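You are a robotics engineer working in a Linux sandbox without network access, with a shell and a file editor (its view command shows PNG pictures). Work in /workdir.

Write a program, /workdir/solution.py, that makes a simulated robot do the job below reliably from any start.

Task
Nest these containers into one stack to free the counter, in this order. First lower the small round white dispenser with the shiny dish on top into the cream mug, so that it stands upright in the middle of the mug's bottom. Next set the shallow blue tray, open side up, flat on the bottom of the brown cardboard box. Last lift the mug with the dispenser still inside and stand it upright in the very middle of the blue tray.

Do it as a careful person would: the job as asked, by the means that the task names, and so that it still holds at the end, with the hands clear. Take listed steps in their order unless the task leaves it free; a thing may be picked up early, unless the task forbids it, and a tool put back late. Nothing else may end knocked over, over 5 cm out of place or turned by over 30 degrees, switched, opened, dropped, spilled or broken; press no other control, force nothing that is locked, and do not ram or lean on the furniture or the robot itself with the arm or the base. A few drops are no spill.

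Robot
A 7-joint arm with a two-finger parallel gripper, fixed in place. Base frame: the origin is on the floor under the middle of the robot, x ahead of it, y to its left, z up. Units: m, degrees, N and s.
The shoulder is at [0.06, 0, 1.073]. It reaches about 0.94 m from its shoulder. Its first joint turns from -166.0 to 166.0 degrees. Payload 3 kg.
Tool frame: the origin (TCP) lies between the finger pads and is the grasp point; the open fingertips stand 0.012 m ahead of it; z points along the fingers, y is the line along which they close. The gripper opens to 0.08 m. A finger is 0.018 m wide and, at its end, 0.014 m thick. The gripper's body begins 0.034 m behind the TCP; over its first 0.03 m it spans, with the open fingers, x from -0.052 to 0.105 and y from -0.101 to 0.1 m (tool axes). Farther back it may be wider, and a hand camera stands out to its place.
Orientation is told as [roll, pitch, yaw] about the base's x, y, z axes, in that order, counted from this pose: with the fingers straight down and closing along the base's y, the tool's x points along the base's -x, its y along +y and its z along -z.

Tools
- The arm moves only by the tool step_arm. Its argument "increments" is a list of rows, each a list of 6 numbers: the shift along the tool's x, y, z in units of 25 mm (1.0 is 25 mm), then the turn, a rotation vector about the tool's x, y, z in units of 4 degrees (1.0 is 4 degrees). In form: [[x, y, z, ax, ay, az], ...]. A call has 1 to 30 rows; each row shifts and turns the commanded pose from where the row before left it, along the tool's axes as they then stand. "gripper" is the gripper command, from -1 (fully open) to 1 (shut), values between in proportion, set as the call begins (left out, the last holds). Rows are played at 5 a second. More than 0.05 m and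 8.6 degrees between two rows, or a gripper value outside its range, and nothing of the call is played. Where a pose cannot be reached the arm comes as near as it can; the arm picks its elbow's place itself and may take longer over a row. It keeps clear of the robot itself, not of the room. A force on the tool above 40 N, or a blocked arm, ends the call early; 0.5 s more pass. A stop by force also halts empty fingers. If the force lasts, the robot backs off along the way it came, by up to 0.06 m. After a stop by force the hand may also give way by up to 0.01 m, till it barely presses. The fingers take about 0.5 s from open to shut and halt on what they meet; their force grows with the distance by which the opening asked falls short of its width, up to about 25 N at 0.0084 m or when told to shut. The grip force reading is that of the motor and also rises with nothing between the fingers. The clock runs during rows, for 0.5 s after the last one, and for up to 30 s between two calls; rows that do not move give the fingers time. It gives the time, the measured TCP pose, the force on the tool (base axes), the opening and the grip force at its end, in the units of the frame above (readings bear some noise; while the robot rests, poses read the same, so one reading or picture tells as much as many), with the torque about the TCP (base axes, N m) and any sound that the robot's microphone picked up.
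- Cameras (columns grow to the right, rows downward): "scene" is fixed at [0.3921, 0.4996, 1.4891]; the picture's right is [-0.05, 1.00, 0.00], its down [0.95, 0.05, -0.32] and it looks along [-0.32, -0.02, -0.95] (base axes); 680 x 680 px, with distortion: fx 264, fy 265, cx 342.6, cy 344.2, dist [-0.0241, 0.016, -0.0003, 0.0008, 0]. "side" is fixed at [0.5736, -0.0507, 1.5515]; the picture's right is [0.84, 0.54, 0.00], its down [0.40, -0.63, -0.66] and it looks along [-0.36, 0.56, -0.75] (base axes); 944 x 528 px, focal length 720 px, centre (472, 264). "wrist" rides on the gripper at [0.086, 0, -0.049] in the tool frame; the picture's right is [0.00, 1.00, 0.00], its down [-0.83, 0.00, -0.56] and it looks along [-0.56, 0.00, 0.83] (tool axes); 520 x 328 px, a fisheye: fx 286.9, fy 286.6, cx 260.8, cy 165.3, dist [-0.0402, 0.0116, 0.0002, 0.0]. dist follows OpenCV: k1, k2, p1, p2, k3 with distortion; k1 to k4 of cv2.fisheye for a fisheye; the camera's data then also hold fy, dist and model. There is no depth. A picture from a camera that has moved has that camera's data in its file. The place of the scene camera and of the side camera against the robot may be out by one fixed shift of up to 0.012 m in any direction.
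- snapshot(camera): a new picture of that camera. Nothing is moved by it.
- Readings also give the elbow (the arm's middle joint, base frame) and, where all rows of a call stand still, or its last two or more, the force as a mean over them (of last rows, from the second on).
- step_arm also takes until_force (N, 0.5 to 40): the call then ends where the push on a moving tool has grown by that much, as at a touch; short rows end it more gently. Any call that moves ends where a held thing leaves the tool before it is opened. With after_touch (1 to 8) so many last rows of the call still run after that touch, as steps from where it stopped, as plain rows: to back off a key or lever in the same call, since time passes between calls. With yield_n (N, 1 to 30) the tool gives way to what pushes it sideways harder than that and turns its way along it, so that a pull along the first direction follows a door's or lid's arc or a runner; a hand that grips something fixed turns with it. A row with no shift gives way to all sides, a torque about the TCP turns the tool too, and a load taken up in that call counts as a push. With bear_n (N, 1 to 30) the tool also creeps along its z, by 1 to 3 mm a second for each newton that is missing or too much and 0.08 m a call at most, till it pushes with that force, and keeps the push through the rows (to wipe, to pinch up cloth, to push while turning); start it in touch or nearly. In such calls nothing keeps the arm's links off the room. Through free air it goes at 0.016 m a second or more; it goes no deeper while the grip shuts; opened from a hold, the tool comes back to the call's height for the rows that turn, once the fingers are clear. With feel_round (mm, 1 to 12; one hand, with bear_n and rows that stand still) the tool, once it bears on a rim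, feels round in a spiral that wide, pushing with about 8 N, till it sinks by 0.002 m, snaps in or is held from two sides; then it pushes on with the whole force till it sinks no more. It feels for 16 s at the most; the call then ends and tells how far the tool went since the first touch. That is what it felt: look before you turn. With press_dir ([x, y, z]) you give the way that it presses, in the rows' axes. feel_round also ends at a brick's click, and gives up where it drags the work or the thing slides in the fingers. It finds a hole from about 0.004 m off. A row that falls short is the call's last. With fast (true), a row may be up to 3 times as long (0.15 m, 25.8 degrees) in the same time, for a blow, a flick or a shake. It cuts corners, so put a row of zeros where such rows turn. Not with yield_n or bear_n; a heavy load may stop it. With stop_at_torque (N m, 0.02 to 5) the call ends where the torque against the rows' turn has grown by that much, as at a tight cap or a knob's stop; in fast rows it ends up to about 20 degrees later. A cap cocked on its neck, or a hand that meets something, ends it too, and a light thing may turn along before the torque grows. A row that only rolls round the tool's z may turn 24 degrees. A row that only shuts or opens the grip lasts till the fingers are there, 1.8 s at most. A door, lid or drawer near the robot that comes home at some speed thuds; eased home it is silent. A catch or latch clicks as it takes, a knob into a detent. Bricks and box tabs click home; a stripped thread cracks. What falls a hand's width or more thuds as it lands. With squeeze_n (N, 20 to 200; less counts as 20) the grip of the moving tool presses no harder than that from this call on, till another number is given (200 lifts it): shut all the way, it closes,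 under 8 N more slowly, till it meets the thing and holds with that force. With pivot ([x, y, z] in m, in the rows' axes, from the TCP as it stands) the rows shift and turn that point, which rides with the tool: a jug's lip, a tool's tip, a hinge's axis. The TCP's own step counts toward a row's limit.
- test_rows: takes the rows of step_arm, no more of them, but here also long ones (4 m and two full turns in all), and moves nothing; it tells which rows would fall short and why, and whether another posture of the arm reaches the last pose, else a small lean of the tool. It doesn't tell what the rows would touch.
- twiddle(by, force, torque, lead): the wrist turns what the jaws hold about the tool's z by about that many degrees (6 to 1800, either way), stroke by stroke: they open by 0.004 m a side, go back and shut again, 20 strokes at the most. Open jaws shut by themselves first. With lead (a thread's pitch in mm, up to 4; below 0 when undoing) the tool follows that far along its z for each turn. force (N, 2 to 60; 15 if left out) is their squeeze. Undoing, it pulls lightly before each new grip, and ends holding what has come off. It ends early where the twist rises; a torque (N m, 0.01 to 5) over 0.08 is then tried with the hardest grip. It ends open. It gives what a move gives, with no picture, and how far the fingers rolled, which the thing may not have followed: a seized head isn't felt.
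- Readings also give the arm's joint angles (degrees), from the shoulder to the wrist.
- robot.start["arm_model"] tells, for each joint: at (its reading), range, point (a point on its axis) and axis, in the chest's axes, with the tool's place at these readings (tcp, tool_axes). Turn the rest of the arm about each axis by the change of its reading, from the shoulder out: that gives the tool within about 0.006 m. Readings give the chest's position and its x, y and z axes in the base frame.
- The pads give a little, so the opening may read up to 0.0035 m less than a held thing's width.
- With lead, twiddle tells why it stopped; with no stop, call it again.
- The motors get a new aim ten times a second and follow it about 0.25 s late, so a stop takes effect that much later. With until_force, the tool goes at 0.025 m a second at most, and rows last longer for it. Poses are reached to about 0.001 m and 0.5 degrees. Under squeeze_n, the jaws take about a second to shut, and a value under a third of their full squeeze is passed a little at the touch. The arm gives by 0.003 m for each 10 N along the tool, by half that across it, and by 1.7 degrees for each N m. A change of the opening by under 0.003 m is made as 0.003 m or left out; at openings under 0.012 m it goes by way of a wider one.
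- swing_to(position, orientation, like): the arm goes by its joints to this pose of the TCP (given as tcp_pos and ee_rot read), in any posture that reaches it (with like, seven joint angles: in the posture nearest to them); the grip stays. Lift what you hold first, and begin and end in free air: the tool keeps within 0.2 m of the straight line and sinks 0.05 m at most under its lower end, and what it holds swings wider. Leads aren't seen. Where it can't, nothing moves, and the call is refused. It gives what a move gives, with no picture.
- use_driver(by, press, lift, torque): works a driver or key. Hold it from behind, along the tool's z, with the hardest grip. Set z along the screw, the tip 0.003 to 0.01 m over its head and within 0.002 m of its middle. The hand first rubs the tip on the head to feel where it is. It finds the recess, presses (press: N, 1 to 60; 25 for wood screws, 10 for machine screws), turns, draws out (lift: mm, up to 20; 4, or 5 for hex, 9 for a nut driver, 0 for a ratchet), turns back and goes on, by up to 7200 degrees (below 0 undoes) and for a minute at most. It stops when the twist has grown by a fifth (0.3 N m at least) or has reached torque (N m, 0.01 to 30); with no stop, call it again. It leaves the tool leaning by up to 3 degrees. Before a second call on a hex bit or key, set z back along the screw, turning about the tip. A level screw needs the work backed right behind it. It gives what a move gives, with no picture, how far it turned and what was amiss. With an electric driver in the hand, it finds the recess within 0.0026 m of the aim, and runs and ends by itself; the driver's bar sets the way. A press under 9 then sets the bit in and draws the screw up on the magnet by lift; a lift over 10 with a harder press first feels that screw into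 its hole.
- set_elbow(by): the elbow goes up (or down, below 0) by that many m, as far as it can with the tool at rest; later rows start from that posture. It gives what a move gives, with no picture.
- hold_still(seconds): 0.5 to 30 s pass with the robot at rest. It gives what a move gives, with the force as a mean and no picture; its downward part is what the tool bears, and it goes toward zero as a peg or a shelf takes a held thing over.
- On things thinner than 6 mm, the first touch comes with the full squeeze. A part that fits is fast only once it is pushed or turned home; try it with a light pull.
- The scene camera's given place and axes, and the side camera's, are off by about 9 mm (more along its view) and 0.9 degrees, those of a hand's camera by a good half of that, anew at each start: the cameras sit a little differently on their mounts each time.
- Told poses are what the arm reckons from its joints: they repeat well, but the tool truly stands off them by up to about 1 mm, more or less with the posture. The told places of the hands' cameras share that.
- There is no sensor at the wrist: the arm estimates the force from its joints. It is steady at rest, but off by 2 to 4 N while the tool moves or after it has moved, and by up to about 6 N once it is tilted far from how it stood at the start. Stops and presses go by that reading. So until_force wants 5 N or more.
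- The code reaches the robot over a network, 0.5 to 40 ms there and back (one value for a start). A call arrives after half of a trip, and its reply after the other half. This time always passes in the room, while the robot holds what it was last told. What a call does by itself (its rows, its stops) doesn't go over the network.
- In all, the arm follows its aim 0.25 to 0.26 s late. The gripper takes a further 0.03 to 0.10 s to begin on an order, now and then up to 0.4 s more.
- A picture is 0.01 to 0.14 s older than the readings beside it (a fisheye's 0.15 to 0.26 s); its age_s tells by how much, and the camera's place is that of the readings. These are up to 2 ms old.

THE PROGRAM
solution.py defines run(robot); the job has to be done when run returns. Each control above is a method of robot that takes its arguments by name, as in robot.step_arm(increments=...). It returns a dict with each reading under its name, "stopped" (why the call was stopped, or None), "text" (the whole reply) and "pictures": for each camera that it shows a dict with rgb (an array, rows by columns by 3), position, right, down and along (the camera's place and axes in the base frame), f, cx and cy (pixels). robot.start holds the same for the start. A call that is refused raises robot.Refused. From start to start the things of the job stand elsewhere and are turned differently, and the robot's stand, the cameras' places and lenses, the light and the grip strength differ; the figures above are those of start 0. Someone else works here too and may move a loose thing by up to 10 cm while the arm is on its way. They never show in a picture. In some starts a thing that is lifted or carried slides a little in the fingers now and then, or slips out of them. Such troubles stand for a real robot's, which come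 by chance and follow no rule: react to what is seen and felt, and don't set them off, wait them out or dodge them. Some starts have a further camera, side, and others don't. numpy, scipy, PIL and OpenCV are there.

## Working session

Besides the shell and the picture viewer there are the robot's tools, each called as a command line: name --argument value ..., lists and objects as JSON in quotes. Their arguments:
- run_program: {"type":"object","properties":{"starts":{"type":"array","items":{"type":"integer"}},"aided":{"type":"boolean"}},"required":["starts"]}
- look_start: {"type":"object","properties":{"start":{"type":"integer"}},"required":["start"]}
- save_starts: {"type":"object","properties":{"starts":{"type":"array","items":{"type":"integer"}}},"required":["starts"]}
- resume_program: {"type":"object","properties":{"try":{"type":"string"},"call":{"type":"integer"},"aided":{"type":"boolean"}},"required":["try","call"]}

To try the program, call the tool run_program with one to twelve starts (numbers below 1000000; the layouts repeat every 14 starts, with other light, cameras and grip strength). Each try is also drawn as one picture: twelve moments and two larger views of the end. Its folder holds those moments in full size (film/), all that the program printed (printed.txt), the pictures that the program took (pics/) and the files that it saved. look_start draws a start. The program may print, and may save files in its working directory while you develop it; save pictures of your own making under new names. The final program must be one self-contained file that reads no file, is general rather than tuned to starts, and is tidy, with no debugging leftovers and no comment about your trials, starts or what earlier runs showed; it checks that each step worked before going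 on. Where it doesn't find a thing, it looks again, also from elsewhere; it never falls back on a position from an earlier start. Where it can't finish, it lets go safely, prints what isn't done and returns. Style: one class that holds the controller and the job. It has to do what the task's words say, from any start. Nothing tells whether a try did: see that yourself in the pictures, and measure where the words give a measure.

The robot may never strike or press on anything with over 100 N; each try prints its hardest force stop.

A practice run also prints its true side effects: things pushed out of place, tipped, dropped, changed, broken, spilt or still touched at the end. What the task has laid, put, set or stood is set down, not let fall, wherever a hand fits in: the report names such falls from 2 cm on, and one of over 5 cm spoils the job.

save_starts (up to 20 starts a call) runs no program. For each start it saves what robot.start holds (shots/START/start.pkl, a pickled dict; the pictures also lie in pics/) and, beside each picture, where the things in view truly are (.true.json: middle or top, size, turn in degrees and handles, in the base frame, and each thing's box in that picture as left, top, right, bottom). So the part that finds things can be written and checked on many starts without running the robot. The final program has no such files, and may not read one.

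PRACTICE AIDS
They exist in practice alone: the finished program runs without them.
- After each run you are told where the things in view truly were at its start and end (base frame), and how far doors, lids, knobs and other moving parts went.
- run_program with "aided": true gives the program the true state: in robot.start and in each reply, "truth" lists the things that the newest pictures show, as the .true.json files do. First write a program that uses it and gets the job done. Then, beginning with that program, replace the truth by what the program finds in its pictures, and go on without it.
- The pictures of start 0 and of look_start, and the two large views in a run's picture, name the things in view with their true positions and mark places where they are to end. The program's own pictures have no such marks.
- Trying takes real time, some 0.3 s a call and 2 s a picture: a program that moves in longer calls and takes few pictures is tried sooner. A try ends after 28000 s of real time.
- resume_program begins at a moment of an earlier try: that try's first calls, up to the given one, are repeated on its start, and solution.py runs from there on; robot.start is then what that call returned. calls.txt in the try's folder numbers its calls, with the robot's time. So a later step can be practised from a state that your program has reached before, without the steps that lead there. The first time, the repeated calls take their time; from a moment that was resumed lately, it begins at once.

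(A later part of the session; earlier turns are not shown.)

```bash
cd /workdir && cat dev/parts/a_head.py dev/parts/b_move.py
```

```text
"""Nest a dispenser in a mug, a tray in a box, and then the mug in the tray.

The things are found by fitting their outlines to the wrist camera's pictures.
Lengths are in metres and angles in degrees. A thing's own frame has its origin
in the middle of its foot; the mug's handle points along its x axis.
"""
from itertools import product
from types import SimpleNamespace as Record

import cv2
import numpy as np
from scipy.spatial.transform import Rotation

UP = np.array([0.0, 0.0, 1.0])


def attitude(yaw, pitch=0.0, roll=0.0):
    """The tool's axes in the base frame."""
    return Rotation.from_euler('xyz', [roll, pitch, yaw], degrees=True).as_matrix() * [-1, 1, -1]


def turned(vector):
    """The rotation matrix of a rotation vector in degrees."""
    return Rotation.from_rotvec(vector, degrees=True).as_matrix()


def heading(angle):
    return np.array([np.cos(np.radians(angle)), np.sin(np.radians(angle)), 0.0])


def bearing(vector):
    return np.degrees(np.arctan2(vector[1], vector[0]))


def wrap(angle, middle=0.0):
    return (angle - middle + 180) % 360 - 180 + middle


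def span(vector):
    """The level length of a vector."""
    return np.hypot(vector[0], vector[1])


def raised(pose, height):
    """A pose (x, y, z, yaw, pitch, roll) moved straight up."""
    return pose + [0, 0, height, 0, 0, 0]


def lathe(*profile):
    """Points on circles round the z axis, each given as (radius, height)."""
    return np.array([r * heading(a) + z * UP for r, z in profile for a in np.arange(0, 360, 7.5)])


def rounded(half_x, half_y, corner, height):
    """Points on a level rectangle with round corners."""
    return np.array([[sx * (half_x - corner), sy * (half_y - corner), height] + corner * heading(a) * [sx, sy, 0]
                     for sx, sy, a in product((1, -1), (1, -1), range(0, 91, 18))])


def ring(inner, outer, low, high):
    """Blocks that make a round wall. A block is (yaw, least x, y, z, greatest x, y, z)."""
    side = outer * np.tan(np.radians(15))
    return [(yaw, inner, -side, low, outer, side, high) for yaw in range(0, 360, 30)]


def walls(half_x, half_y, thickness, height):
    """Blocks that make the four walls of an open container."""
    return [(90 * k, a - thickness, -b, 0, a, b, height)
            for k, (a, b) in enumerate([(half_x, half_y), (half_y, half_x)] * 2)]


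def fingers(opening):
    """Blocks that make the fingers, in the tool frame."""
    y = opening / 2
    return np.array([(yaw, *block) for yaw in (0, 180)
                     for block in ((-0.009, y, -0.007, 0.009, y + 0.015, 0.012),
                                   (-0.011, y + 0.008, -0.020, 0.011, y + 0.022, -0.007),
                                   (-0.011, y + 0.012, -0.036, 0.011, y + 0.027, -0.020))])


def in_blocks(blocks, points):
    """The points in each block's own axes, and the blocks' least and greatest corners."""
    return points @ turned(blocks[:, :1] * UP), blocks[:, None, 1:4], blocks[:, None, 4:]


def screened(blocks, eye, points, margin):
    """Which points are hidden from the eye by the blocks, grown by the margin."""
    local, low, high = in_blocks(blocks, np.vstack([eye, points]))
    start, ray = local[:, :1], local[:, 1:] - local[:, :1] + 1e-12
    first, second = (low - margin - start) / ray, (high + margin - start) / ray
    enter, leave = np.where(ray > 0, first, second).max(2), np.where(ray > 0, second, first).min(2)
    return (enter.clip(0, None) < leave.clip(None, 1)).any(0)


def top_points(blocks):
    """Points spread over the blocks' top faces."""
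    return np.vstack([np.array(list(product(np.linspace(x0, x1, int((x1 - x0) / 0.008) + 2),
                                            np.linspace(y0, y1, int((y1 - y0) / 0.008) + 2), [z1])))
                      @ turned(yaw * UP).T for yaw, x0, y0, _, x1, y1, z1 in blocks])


def model(half, height, floor, blocks, outlines, enough):
    """A thing's shape. Each outline is a convex body and the kind of edge that it shows."""
    return Record(half=np.array(half), height=height, floor=floor, blocks=np.array(blocks),
                  tops=top_points(blocks), outlines=outlines, enough=enough)


# Points along the middle of the mug's handle, and the outline of its strap.
HANDLE = np.array([[0.050, 0, 0.083], [0.060, 0, 0.081], [0.068, 0, 0.073], [0.071, 0, 0.061],
                   [0.067, 0, 0.046], [0.058, 0, 0.033]])
STRAP = np.array([[0.040 + (x - 0.040) * size, side * y, 0.056 + (z - 0.056) * size]
                  for x, z in ((0.036, 0.0905), (0.052, 0.084), (0.061, 0.083), (0.070, 0.074), (0.076, 0.059),
                               (0.073, 0.0435), (0.0625, 0.0265), (0.036, 0.016))
                  for y, size in ((0.003, 1), (0.0065, 0.943)) for side in (1, -1)])
MODELS = {
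    'box': model((0.0996, 0.0848), 0.0604, 0.0027, walls(0.0996, 0.0848, 0.003, 0.0604),
                 [(np.vstack([rounded(0.0996, 0.0848, 0.0002, z) for z in (0, 0.0604)]), 'warm')], 0.8),
    'tray': model((0.055, 0.040), 0.0178, 0.002,
                  walls(0.055, 0.040, 0.002, 0.0178) + [(0, -0.054, -0.039, 0, 0.054, 0.039, 0.002)],
                  [(np.vstack([rounded(0.0550, 0.0400, 0.0083, 0.0178),
                               rounded(0.0542, 0.0391, 0.0083, 0.0005)]), 'blue')], 0.75),
    'mug': model((0.038, 0.038), 0.095, 0.0065,
                 ring(0.036, 0.039, 0, 0.095) + ring(0, 0.036, 0.002, 0.005)
                 + [(0, 0.036, -0.009, 0.018, 0.060, 0.009, 0.091), (0, 0.056, -0.009, 0.035, 0.078, 0.009, 0.083)],
                 [(lathe((0.0376, 0.003), (0.0388, 0.030), (0.0398, 0.0944)), 'any'),
                  (lathe((0.0362, 0.0949)), 'dark')], 0.6),
    'dispenser': model((0.0238, 0.0238), 0.069, None, ring(0, 0.028, 0, 0.051) + ring(0, 0.024, 0.047, 0.070),
                       [(lathe((0.0238, 0.0691), (0.0221, 0.065)), 'any'),
                        (lathe((0.0279, 0.003), (0.0281, 0.0508), (0.024, 0.0551)), 'any'),
                        (lathe((0.024, 0.0551)), 'dark')], 0.6),
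}
HOLDER = {'dispenser': 'mug', 'tray': 'box', 'mug': 'tray'}
ROUND = ('mug', 'dispenser')

# For each thing: how far below its top the fingertips go, and the hand's openings round it.
HOLDS = {'dispenser': Record(depth=0.006, approach=0.072, held=(0.042, 0.051), release=0.056),
         'tray': Record(depth=0.007, approach=0.020, held=(0.0005, 0.004), release=0.012),
         'mug': Record(depth=0.022, approach=0.080, held=(0.070, 0.0795), release=0.080)}
FINGERTIP = 0.012
HAND_BODY = (0, -0.052, -0.104, -0.150, 0.105, 0.104, -0.035)
FULL_STRETCH = 0.708
NOMINAL_COUNTER = 0.75
LIFT = 0.025
SWINGS = (0, -22.5, 22.5, -45, 45)
BORNE = 5.0  # The rise in the push from below (N) which tells that a thing has landed.
TWISTS = (3.5, -3, 0.5, 6.5, -6.5, 0)  # The mug fits the tray snugly, and is turned to and fro until it goes in.
ATTEMPTS = 8

# Colour channels that rise outward across an edge; 'any' takes a change of either sign.
EDGE_CHANNELS = {'warm': [[-1, 0, 1]], 'blue': [[1, 0, -1]], 'dark': [[0.3, 0.6, 0.1]],
                 'any': [[0.3, 0.6, 0.1], [1.2, 0, -1.2], [0.6, -1.2, 0.6]]}
# Edges of a black finger pad as the wrist camera sees them, y counted from the pad's face.
PAD_EDGES = np.array([[(0.0088, 0.0070, 0.0095), (0.0088, 0.0020, 0.0095)],
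                      [(0.0088, 0.0095, -0.0050), (0.0088, 0.0095, 0.0060)],
                      [(-0.0060, 0.0076, -0.0065), (0.0060, 0.0076, -0.0065)],
                      [(-0.0070, 0.0020, -0.0065), (-0.0070, 0.0070, -0.0065)]])
# How far a thing may be from its expected pose: shifts along x, y, z and turns about them.
STANDING = np.array([0.008, 0.008, 0, 0, 0, 8])
ROUGHLY = np.array([0.012, 0.012, 0, 0, 0, 12])
HANGING = np.array([0.004, 0.004, 0.005, 5, 5, 4])
ASKEW = np.array([0.010, 0.010, 0.012, 12, 12, 8])
MOUNT_SPREAD = np.array([0.004, 0.004, 0.008, 0.6, 0.6, 0.6])


def project(view, points):
    """The pixels at which points of the base frame show."""
    local = (points - view.eye) @ view.axes
    radius = np.hypot(local[..., 0], local[..., 1]) + 1e-9
    angle = np.arctan2(radius, local[..., 2])
    if not view.fisheye:
        angle = np.tan(angle.clip(0, 1.2))
    angle = angle * (1 + view.dist[0] * angle ** 2 + view.dist[1] * angle ** 4)
    return local[..., :2] * (angle / radius)[..., None] * view.focal + view.centre


def sample(image, pixels):
    """The image's values at rows of pixels."""
    return cv2.remap(image, pixels.astype(np.float32), None, cv2.INTER_LINEAR, borderMode=cv2.BORDER_REPLICATE)


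def framed(view, pixels):
    return ((pixels > 4) & (pixels < np.array(view.image.shape[1::-1]) - 5)).all(-1)


def silhouette(view, body):
    """Points a few pixels apart on a convex body's outline, and its direction at each."""
    rays = body - view.eye
    corners = cv2.convexHull((rays[:, :2] / np.maximum(-rays[:, 2:], 1e-3)).astype(np.float32),
                             returnPoints=False)[:, 0]
    corners = np.append(corners, corners[0])
    rays = rays[corners] / np.linalg.norm(rays[corners], axis=1, keepdims=True)
    run = np.append(0, np.cumsum(np.linalg.norm(np.diff(rays, axis=0), axis=1))) * view.focal[0]
    marks = np.arange(0, run[-1], 4.0)
    points = np.stack([np.interp(marks, run, column) for column in body[corners].T], 1)
    return points, np.diff(body[corners], axis=0)[np.searchsorted(run, marks, side='right') - 1]


def find_edges(view, points, directions, edge, reach):
    """Search across an outline for edges: their offsets in pixels, and a weight for each."""
    pixels = project(view, points)
    along = project(view, points + 1e-4 * directions / np.linalg.norm(directions, axis=1, keepdims=True)) - pixels
    along /= np.linalg.norm(along, axis=1, keepdims=True) + 1e-12
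    outward = along[:, ::-1] * [-1, 1]
    slope = np.stack([((project(view, points + 1e-5 * axis) - pixels) * outward).sum(1) / 1e-5
                      for axis in np.eye(3)], 1)
    steps = np.arange(-reach - 2, reach + 3)
    lines = [sample(view.image, (pixels + side * along)[:, None] + steps[:, None] * outward[:, None])
             @ np.transpose(EDGE_CHANNELS[edge]) for side in (-1.5, 0, 1.5)]
    across = (sum(lines)[:, 2:] - sum(lines)[:, :-2]) / 6
    across = np.linalg.norm(across, axis=2) if edge == 'any' else across[..., 0]
    askew = np.linalg.norm(lines[2] - lines[0], axis=2)[:, 2:-2] / 3
    before, peak, after = across[:, :-2], across[:, 1:-1], across[:, 2:]
    is_peak = (peak > before) & (peak >= after) & (peak > 0)
    weights = (is_peak * peak ** 2 / (peak ** 2 + 0.012 ** 2) * peak ** 2 / (peak ** 2 + 4 * askew ** 2 + 1e-12)
               * (0.5 + peak.clip(0, 0.08) / 0.16))
    offsets = steps[2:-2] + is_peak * 0.5 * (before - after) / np.minimum(before - 2 * peak + after, -1e-9)
    best = np.argsort(-weights, axis=1)[:, :max(4, reach // 3)]
    return Record(points=points, pixels=pixels, outward=outward, slope=slope,
                  offsets=np.take_along_axis(offsets, best, 1), weights=np.take_along_axis(weights, best, 1))


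def matched(edges, blur):
    """For each outline point, the offset of the edge near it and how sure that match is."""
    weights = edges.weights * np.exp(-0.5 * (edges.offsets / blur) ** 2)
    total = weights.sum(1)
    return (weights * edges.offsets).sum(1) / (total + 1e-12), total / (total + 0.1)


def agreement(edges, moves, blur):
    """How well an outline would lie on the edges after each row of outward moves in pixels."""
    misses = (edges.offsets - moves[..., None]) / blur
    return np.log(0.15 + (edges.weights * np.exp(-0.5 * misses ** 2)).sum(2)).sum(1)


def leverage(edges, pivot):
    """Pixels that the outline moves outward for a shift, and for a turn about the pivot."""
    return np.hstack([edges.slope, np.radians(np.cross(edges.points - pivot, edges.slope))])


def chroma_of(image):
    """Each pixel's warmth (red over blue) and redness (red over green), whatever its brightness."""
    red, green, blue = np.moveaxis(np.log(cv2.GaussianBlur(image, (0, 0), 1.2) + 0.01), 2, 0)
    return np.dstack([red - blue, red - green])


def coloured(kind, chroma):
    """Where the chroma is that of a thing: brown, blue, cream or white."""
    warmth, redness = np.moveaxis(chroma, -1, 0)
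    return {'box': (warmth > 0.33) & (warmth < 1.0) & (redness > 0.25 * warmth) & (redness < 0.55 * warmth),
            'tray': (warmth < -0.35) & (redness < 0.35 * warmth),
            'mug': (warmth > 0.08) & (warmth < 0.45) & (redness > -0.06) & (redness < 0.12),
            'dispenser': (abs(warmth) < 0.12) & (abs(redness) < 0.08)}[kind].astype(np.float32)


def posed(kind, foot, axes):
    """A thing at a pose, as yet matched to no picture."""
    return Record(kind=kind, model=MODELS[kind], foot=np.array(foot), axes=axes,
                  match=0.0, share=0.0, tint=0.0, score=0.0)


def tilt_of(thing):
    return np.degrees(np.arccos(np.clip(thing.axes[2, 2], -1, 1)))


def within(thing, holder):
    """Whether a thing's foot lies inside a container."""
    return (abs((thing.foot - holder.foot) @ holder.axes)[:2] < holder.model.half).all()


class Nester:
    """The controller and the job."""

    def __init__(self, robot):
        self.robot = robot
        self.reading = robot.start
        arm = robot.start['arm_model']
        self.shoulder = np.add(robot.start['chest position'], arm['point'][1])
        self.middle_yaw = -np.mean(arm['range'][6])
        self.yaw_range = np.ptp(arm['range'][6]) / 2 - 22
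        tcp, tool = self.tool_pose()
        wrist = robot.start['pictures']['wrist']
        self.camera_at, self.camera_along = (wrist['position'] - tcp) @ tool, wrist['along'] @ tool
        self.aim = self.measured_pose(self.azimuth(tcp) - robot.start['joint angles'][6])
        self.counter = NOMINAL_COUNTER
        self.mount = np.zeros(6)
        self.cast = None
        self.things = {}
        self.held = self.grip = self.origin = None
        self.snags = []

    # Moving. A pose of the tool is (x, y, z, yaw, pitch, roll).

    def tool_pose(self):
        return np.array(self.reading['tcp_pos']), attitude(*self.reading['ee_rot'][::-1])

    def height(self):
        return self.reading['tcp_pos'][2]

    def measured_pose(self, near_yaw):
        roll, pitch, yaw = self.reading['ee_rot']
        return np.array([*self.reading['tcp_pos'], wrap(yaw, near_yaw), pitch, roll])

    def azimuth(self, point):
        return bearing(point[:3] - self.shoulder)

    def pose_at(self, tcp, yaw, pitch=0.0, roll=0.0):
        """The pose with its yaw wound so that it lies in the wrist's range."""
        return np.array([*tcp, wrap(yaw, self.azimuth(tcp) + self.middle_yaw), pitch, roll])

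    def stretch(self, pose):
        """How far the arm's last bending joint is from the shoulder."""
        along = attitude(*pose[3:])[:, 2]
        wrist = pose[:3] - 0.207 * along - self.shoulder
        return np.hypot(wrist @ along, np.linalg.norm(np.cross(wrist, along)) - 0.088)

    def reachable(self, pose):
        twist = pose[3] - self.azimuth(pose) - self.middle_yaw
        return self.stretch(pose) <= FULL_STRETCH and abs(twist) <= self.yaw_range

    def drawn_in(self, pose, stretch=FULL_STRETCH):
        """The pose moved toward the robot until it is in reach."""
        pose = pose.copy()
        while self.stretch(pose) > stretch and span(pose[:3] - self.shoulder) > 0.3:
            pose[:3] -= 0.002 * heading(self.azimuth(pose))
        return pose

    def drive(self, goal, step=0.03, **options):
        """Send the tool straight to a pose. False if it was stopped on the way."""
        change, step = goal - self.aim, min(step, 0.015) if self.held else step
        count = int(max(np.linalg.norm(change[:3]) / step, np.linalg.norm(change[3:]) / 6)) + 1
        path = [self.aim, *map(self.drawn_in, np.linspace(self.aim, goal, count + 1)[1:-1]), goal]
        rows = []
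        for here, there in zip(path, path[1:]):
            axes = attitude(*here[3:])
            turn = Rotation.from_matrix(axes.T @ attitude(*there[3:])).as_rotvec(degrees=True)
            rows.append(np.append((there - here)[:3] @ axes / 0.025, turn / 4).tolist())
        for first in range(0, count, 30):
            self.reading = self.robot.step_arm(increments=rows[first:first + 30], **options)
            if self.reading['stopped']:
                self.aim = self.measured_pose(path[min(first + 15, count)][3])
                return False
        self.aim = goal
        return True

    def move(self, goal, **options):
        """Go straight to a pose. False if the tool was stopped or did not get there."""
        for _ in range(3):
            if not self.drive(goal, **options):
                break
            error = self.measured_pose(goal[3]) - goal
            if np.linalg.norm(error[:3]) < 0.005 and np.linalg.norm(error[3:]) < 2.5:
                return True
            self.rest()
            self.aim = self.measured_pose(goal[3])
        return False

    def feel_to(self, goal):
        """Go slowly to a pose, stopping at a touch."""
        return self.move(goal, step=0.005, until_force=8)

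    def rest(self):
        self.reading = self.robot.hold_still(seconds=0.5)

    def open_to(self, opening):
        self.reading = self.robot.step_arm(increments=[[0.0] * 6], gripper=1 - opening / 0.04)

    def clear_height(self, goal):
        """The height at which the hand, and what it holds, passes over everything on the way to a pose."""
        if not self.held:
            return self.counter + 0.15
        way = np.linspace(self.aim[:2], goal[:2], 20)
        tops = [thing.foot[2] + thing.model.height for thing in self.bystanders(self.held.kind)
                if np.linalg.norm(way - thing.foot[:2], axis=1).min() < np.hypot(*thing.model.half) + 0.13]
        sag = np.sin(np.radians(180 - tilt_of(self.held))) * self.held.model.half[0]
        return max([self.counter + 0.03, *tops]) + self.held.foot[2] + sag + 0.018

    def travel(self, goal):
        """Go up to a clear height, across, and down to a pose; wide turns are made with the arm drawn in."""
        across = span(goal - self.aim) > 0.003 or np.linalg.norm((goal - self.aim)[3:]) > 3
        height = self.clear_height(goal) if across else min(self.aim[2], goal[2])
        start, end = (raised(pose, max(0.0, height - pose[2])) for pose in (self.aim, goal))
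        way = [start, end, goal]
        if np.linalg.norm((end - start)[3:]) > 60:
            way[1:1] = [self.drawn_in(start, 0.66), self.drawn_in(end, 0.66)]
        return all(np.allclose(pose, self.aim, atol=1e-4) or self.move(pose) for pose in way)

    def lower(self, goal):
        """Go down to a pose in short steps, steering by the measured pose. False if borne up before that."""
        pushes = []
        while self.height() > goal[2] + 0.0005 and self.aim[2] > goal[2] - 0.004:
            miss = goal[:3] - self.reading['tcp_pos']
            step = [*(0.5 * miss[:2]).clip(-0.001, 0.001), max(-0.002, miss[2])]
            if not self.drive(np.array([*(self.aim[:3] + step), *goal[3:]])):
                return False
            pushes.append(self.reading['contact_force'][2])
            if pushes[-1] > np.median(pushes[:3]) + BORNE:
                break
        self.drive(raised(self.aim, max(0.0, self.height() - self.aim[2] - 0.001)))
        return self.height() < goal[2] + 0.002

    def straddle(self, goal):
        """Lower the open fingers to a pose; where one lands on something, try a little to either side."""
        above = self.aim[2] - goal[2]
        for side in (0, 0.001, -0.001, 0.002, -0.002):
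            pose = goal + [*(side * attitude(*goal[3:])[:, 1]), 0, 0, 0]
            if self.move(raised(pose, above), step=0.005) and self.lower(pose):
                return True
        return False
```

```bash
cd /workdir && cat dev/parts/e_job.py
```

```text
    # Planning

    @staticmethod
    def grips(kind):
        """Ways to hold a thing: a point on its top, the tool's yaw to it, its lean and a cost."""
        shape = MODELS[kind]
        if kind == 'dispenser':
            ways = [(np.zeros(3), yaw, 0, 0) for yaw in range(0, 360, 15)]
        elif kind == 'mug':
            ways = [(np.zeros(3), end + swing, 0, 0) for end in (0, 180) for swing in SWINGS]
        else:
            ways = [((shape.half[k % 2] - 0.001) * heading(90 * k)
                     + shift * (shape.half[1 - k % 2] - 0.02) * heading(90 * k + 90),
                     90 * k + flip, lean * flip / 90, 3 * lean + 25 * abs(shift) + 15 * (1 - k % 2))
                    for k, shift, flip, lean in product(range(4), (0, -0.5, 0.5, -1, 1), (90, -90), (0, 6, 12, 18, 24))]
        return [Record(point=point + shape.height * UP, yaw=yaw, lean=lean, cost=cost)
                for point, yaw, lean, cost in ways]

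    def grip_pose(self, thing, grip):
        yaw = bearing(thing.axes[:, 0]) + grip.yaw
        along = attitude(yaw, 0, grip.lean)[:, 2]
        tcp = thing.foot + thing.axes @ grip.point + (HOLDS[thing.kind].depth - FINGERTIP) * along
        return self.pose_at(tcp, yaw, 0, grip.lean)

    @staticmethod
    def as_held(kind, grip):
        """Where a grip puts a thing in the tool frame."""
        axes = attitude(grip.yaw).T
        return posed(kind, (FINGERTIP - HOLDS[kind].depth) * UP - axes @ grip.point, axes)

    @staticmethod
    def seats(kind):
        """Ways for a thing to stand in its holder: a shift from the middle, a yaw and a cost."""
        if kind == 'dispenser':
            ways = [((0, 0), yaw, 0) for yaw in range(0, 360, 15)]
        elif kind == 'mug':
            ways = [((0, 0), end + swing, abs(swing) / 3) for end in (0, 180) for swing in SWINGS]
        else:
            ways = [(shift, 90 * k, 40 * (k % 2) + 2000 * span(shift))
                    for k in range(4) for shift in product((0, -0.015, 0.015), (0, -0.01, 0.01))]
        return [Record(shift=np.array([*shift, 0]), yaw=yaw, cost=cost) for shift, yaw, cost in ways]

    def seat_pose(self, held, seat):
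        """The tool's pose at which a held thing stands on its holder's bottom."""
        holder = self.things[HOLDER[held.kind]]
        tool = holder.axes @ turned(seat.yaw * UP) @ held.axes.T
        roll, pitch, yaw = Rotation.from_matrix(tool * [-1, 1, -1]).as_euler('xyz', degrees=True)
        if held.kind != 'mug' or np.hypot(roll, pitch) > 4:
            roll, pitch = self.aim[[5, 4]] if held is self.held and held.kind == 'mug' else (0.0, 0.0)
        foot = holder.foot + holder.axes @ seat.shift + holder.model.floor * UP
        return self.pose_at(foot - attitude(yaw, pitch, roll) @ held.foot, yaw, pitch, roll)

    @staticmethod
    def gap(blocks, origin, axes, things):
        """The least distance from blocks at a pose to the tops of things."""
        points = np.vstack([thing.model.tops @ thing.axes.T + thing.foot for thing in things])
        local, low, high = in_blocks(blocks, (points - origin) @ axes)
        return np.maximum(low - local, local - high).max(2).min()

    def hand_gap(self, pose, opening, things):
        return self.gap(np.vstack([fingers(opening), HAND_BODY]), pose[:3], attitude(*pose[3:]), things)

    def strain(self, pose):
        """A cost for working with the arm stretched or the wrist wound; infinite out of reach."""
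        if not (self.reachable(pose) and self.reachable(raised(pose, 0.1))):
            return np.inf
        return 0.15 * abs(pose[3] - self.azimuth(pose)) + 600 * max(0.0, self.stretch(pose) - 0.68)

    def best_seat(self, held, from_yaw):
        """The cost of the best way to stand a held thing in its holder, and that way."""
        options = []
        for seat in self.seats(held.kind):
            pose = self.seat_pose(held, seat)
            options.append((seat.cost + self.strain(pose) + 0.1 * abs(pose[3] - from_yaw), pose, seat))
        others = self.bystanders(held.kind)
        for cost, pose, seat in sorted(options, key=lambda option: option[0]):
            if cost == np.inf or held.kind == 'dispenser':
                return cost, seat
            tool = attitude(*pose[3:])
            room = self.gap(held.model.blocks, pose[:3] + tool @ held.foot, tool @ held.axes,
                            [other for other in others if other.kind != 'tray'])
            if room > 0.004 and self.hand_gap(raised(pose, 0.008), HOLDS[held.kind].release, others) > 0.002:
                return cost, seat
        return np.inf, None

    def clutter(self, view, tray, grip):
        """The share of the counter under the outer finger that does not look bare."""
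        pose = self.grip_pose(tray, grip)
        tool = attitude(pose[3])
        side = np.sign((pose[:3] - tray.foot) @ tool[:, 1])
        patch = np.array(list(product((-0.01, 0, 0.01), side * np.linspace(0.010, 0.028, 4), [0.012])))
        points = pose[:3] + patch @ tool.T
        pixels = project(view, points)[None]
        bare = coloured('dispenser', sample(view.chroma, pixels) / 2) * (sample(view.image[..., 1], pixels) > 0.4)
        return ((1 - bare[0]) * self.visible(view, points, tray)).mean()

    def best_grip(self, view, kind):
        """The grip that has room, and that the arm reaches both here and in the holder."""
        thing, best, least = self.things[kind], None, np.inf
        for grip in self.grips(kind):
            pose = self.grip_pose(thing, grip)
            cost = grip.cost + self.strain(pose) + 60 * sum(span(pose[:3] - snag) < 0.025 for snag in self.snags)
            if cost >= least:
                continue
            room = self.hand_gap(pose, HOLDS[kind].approach, self.bystanders(kind))
            if room < 0.003:
                continue
            cost += 4000 * max(0.0, 0.015 - room) + self.best_seat(self.as_held(kind, grip), pose[3])[0]
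            if kind == 'tray':
                cost += 100 * self.clutter(view, thing, grip)
            if cost < least:
                best, least = grip, cost
        if best is None:
            raise RuntimeError(f'no grip on the {kind} is free and in reach')
        return best

    # Handling

    def holding(self):
        low, high = HOLDS[self.held.kind].held
        return low < self.reading['width'] < high

    def bite(self):
        """How far the fingertips still reach below the held thing's top."""
        return FINGERTIP - (self.held.foot + self.held.axes @ self.grip.point)[2]

    def check_hold(self, view):
        """Whether the thing is still in the hand; if so, note how it hangs now, for it may have slid."""
        if not self.holding():
            return False
        guess = self.in_hand()
        fits = [self.fit(view, posed(guess.kind, guess.foot - slide * UP, guess.axes), HANGING)
                for slide in (0, 0.005, 0.010)]
        best = max(fits, key=lambda fit: fit.score)
        best = max(best, self.fit(view, best, HANGING if best.match > 0.85 else ASKEW), key=lambda fit: fit.score)
        if best.match > best.model.enough:
            self.keep(best)
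            self.held = posed(best.kind, (best.foot - view.tcp) @ view.tool, view.tool.T @ best.axes)
        return True

    def tray_came_up(self, view, rise):
        """Whether the tray, which fits the mug snugly, has been lifted with it."""
        tray = self.things['tray']
        if self.held.kind != 'mug' or not within(self.in_hand(), tray):
            return False
        guesses = [posed('tray', tray.foot + up * UP, tray.axes) for up in (0, rise)]
        fits = [self.fit(view, guess, HANGING) for guess in guesses]
        stayed, came = (fit.score - 30 * np.linalg.norm(fit.foot - guess.foot) for fit, guess in zip(fits, guesses))
        return came > stayed

    def grasp(self, kind, grip):
        """Go down round a thing, looking on the way that it is still there, and shut the fingers on it."""
        first, hold = self.things[kind], HOLDS[kind]
        self.open_to(hold.approach)
        for height, go in ((0.06, self.travel), (hold.depth + 0.008, self.feel_to), (0.0, self.straddle)):
            pose = raised(self.grip_pose(self.things[kind], grip), height)
            if not go(pose):
                self.snags.append(pose[:3])
                return False
            thing = self.follow(self.shoot(), kind)
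            if not thing or span(thing.foot - first.foot) > 0.006:
                return False
        self.open_to(0.0)
        self.held, self.grip, self.origin = self.as_held(kind, grip), grip, self.aim
        return self.holding()

    def lift(self, slack):
        """Lift the gripped thing a little. True if it hangs free and has slid by less than the slack."""
        if not self.move(raised(self.aim, LIFT), step=0.008):
            return False
        view = self.shoot()
        return (self.check_hold(view) and self.bite() > HOLDS[self.held.kind].depth - slack
                and not self.tray_came_up(view, LIFT))

    def line_up(self, seat, height):
        """Bring the held thing over its seat, by pictures that show it together with its holder."""
        holder = HOLDER[self.held.kind]
        first = self.things[holder]
        tolerance = 0.002 if height < 0.03 or holder == 'mug' else 0.009
        for _ in range(3):
            view = self.shoot()
            if not self.check_hold(view):
                return False
            seen = self.follow(view, holder)
            if not seen or span(seen.foot - first.foot) > 0.01:
                return False
            error = raised(self.seat_pose(self.held, seat), height) - self.measured_pose(self.aim[3])
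            error[3] = wrap(error[3])
            if not self.move(self.aim + error, step=0.005):
                return False
            if span(error) < tolerance and np.linalg.norm(error[3:]) < 1.5:
                break
        return True

    def lower_in(self):
        """Lower the held thing to its holder's bottom, or as far as the hand fits. False if it lands higher."""
        kind = self.held.kind
        holder = self.things[HOLDER[kind]]
        bottom = holder.foot[2] + holder.model.floor
        depths = np.arange(0, self.in_hand().foot[2] - bottom + 0.004, 0.0005)
        free = [self.hand_gap(raised(self.measured_pose(0), -depth), HOLDS[kind].release,
                              self.bystanders(kind)) > 0.0015 for depth in depths]
        lowest = self.height() - depths[:np.cumprod(free).sum()].max(initial=0)
        over = self.reading['tcp_pos']
        if self.aim[2] > lowest + 0.045 and not self.feel_to(raised(self.aim, lowest + 0.012 - self.aim[2])):
            return False
        self.lower(np.array([*over[:2], lowest, *self.aim[3:]]))
        return self.holding() and (self.height() < lowest + 0.008
                                   or self.check_hold(self.shoot()) and self.in_hand().foot[2] < bottom + 0.0055)

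    def ease_in(self, seat):
        """Lower the mug into the tray; where it catches, lift it and try again at another twist."""
        tray = MODELS['tray']
        near = tray.height + 0.006
        self.feel_to(raised(self.aim, self.seat_pose(self.held, seat)[2] + near - self.aim[2]))
        for twist in TWISTS:
            if not self.line_up(Record(shift=seat.shift, yaw=seat.yaw + twist), near):
                return False
            above = self.aim
            if self.lower_in():
                return True
            caught = self.height()
            inside = self.in_hand().foot[2] < self.things['tray'].foot[2] + tray.height - 0.002
            if inside and twist == TWISTS[-1] or self.bite() < 0.005:
                return True
            if not (self.holding() and self.move(above, step=0.005)):
                return False
            if inside and self.tray_came_up(self.shoot(), self.height() - caught):
                self.lower(raised(above, caught - 0.008 - above[2]))
                return True
        return False

    def set_down(self):
        """Carry the held thing to its holder and lower it in. True when it is to be let go."""
        cost, seat = self.best_seat(self.held, self.aim[3])
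        if cost == np.inf:
            return False
        pose = self.seat_pose(self.held, seat)
        height = self.clear_height(pose) - pose[2]
        if not (self.travel(raised(pose, height)) and self.line_up(seat, height)):
            return False
        return self.ease_in(seat) if self.held.kind == 'mug' else self.lower_in()

    def deliver(self):
        """Set the held thing down in its holder, looking for the holder anew if that fails."""
        for tries_left in (2, 1, 0):
            if self.set_down():
                return True
            if not (self.holding() and tries_left):
                return False
            self.find(HOLDER[self.held.kind])

    def put_back(self):
        """Stand the held thing where it was taken from."""
        if self.holding() and self.travel(raised(self.origin, LIFT)):
            self.lower(raised(self.origin, -0.005))

    def let_go(self):
        """Open the fingers a little and go straight up, clear of what they held."""
        thing = self.in_hand()
        self.open_to(HOLDS[thing.kind].release if self.holding() else HOLDS[thing.kind].approach)
        self.keep(self.seated(thing))
        self.held = None
        self.move(raised(self.aim, 0.03), step=0.008)

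    # The job

    def fault(self, view, kind):
        """What is wrong with the way that a thing stands in its holder, or None."""
        holder = self.things[HOLDER[kind]]
        if not within(self.things[kind], holder):
            return f'the {kind} is not in the {holder.kind}'
        thing = self.fit(view, self.things[kind], HANGING)
        if kind != 'dispenser' and (tilt_of(thing) > 5 or thing.foot[2] > holder.foot[2] + holder.model.floor + 0.005):
            return f'the {kind} does not stand flat in the {holder.kind}'
        if span(self.things[kind].foot - holder.foot) > {'dispenser': 0.01, 'tray': 0.04, 'mug': 0.005}[kind]:
            return f'the {kind} is not in the middle of the {holder.kind}'
        return None

    def nest(self, kind):
        """Bring a thing into its holder, starting afresh until it is seen to stand there."""
        holder = HOLDER[kind]
        for attempt in range(ATTEMPTS + 1):
            if not within(self.things[kind], self.things[holder]):
                self.find(holder)
            view = self.find(kind)
            fault = self.fault(view, kind)
            if fault is None:
                return
            if attempt == ATTEMPTS:
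                raise RuntimeError(fault)
            if self.grasp(kind, self.best_grip(view, kind)):
                if not (self.lift(slack=0.004 + 0.0005 * attempt) and self.deliver()):
                    self.put_back()
            if self.held:
                self.let_go()
            self.travel(raised(self.aim, max(0.0, self.clear_height(self.aim) - self.aim[2])))
            self.open_to(0.08)

    def work(self):
        """Do the three steps in their order, look the stack over, and end with the hand empty and clear."""
        to_do = list(HOLDER)
        try:
            self.survey()
            for kind in HOLDER:
                self.nest(kind)
                to_do.remove(kind)
            to_do = [kind for kind in HOLDER if self.fault(self.find(kind), kind)]
        except (RuntimeError, self.robot.Refused) as reason:
            print(f'Stopped: {reason}.')
            if self.held:
                self.put_back()
                self.let_go()
        else:
            if not to_do:
                print('Done: the dispenser stands in the mug, the mug in the tray and the tray in the box.')
        for kind in to_do:
            print(f'Not done: the {kind} into the {HOLDER[kind]}.')
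        self.travel(self.drawn_in(raised(self.aim, max(0.0, self.counter + 0.28 - self.aim[2])), 0.69))


def run(robot):
    Nester(robot).work()
```

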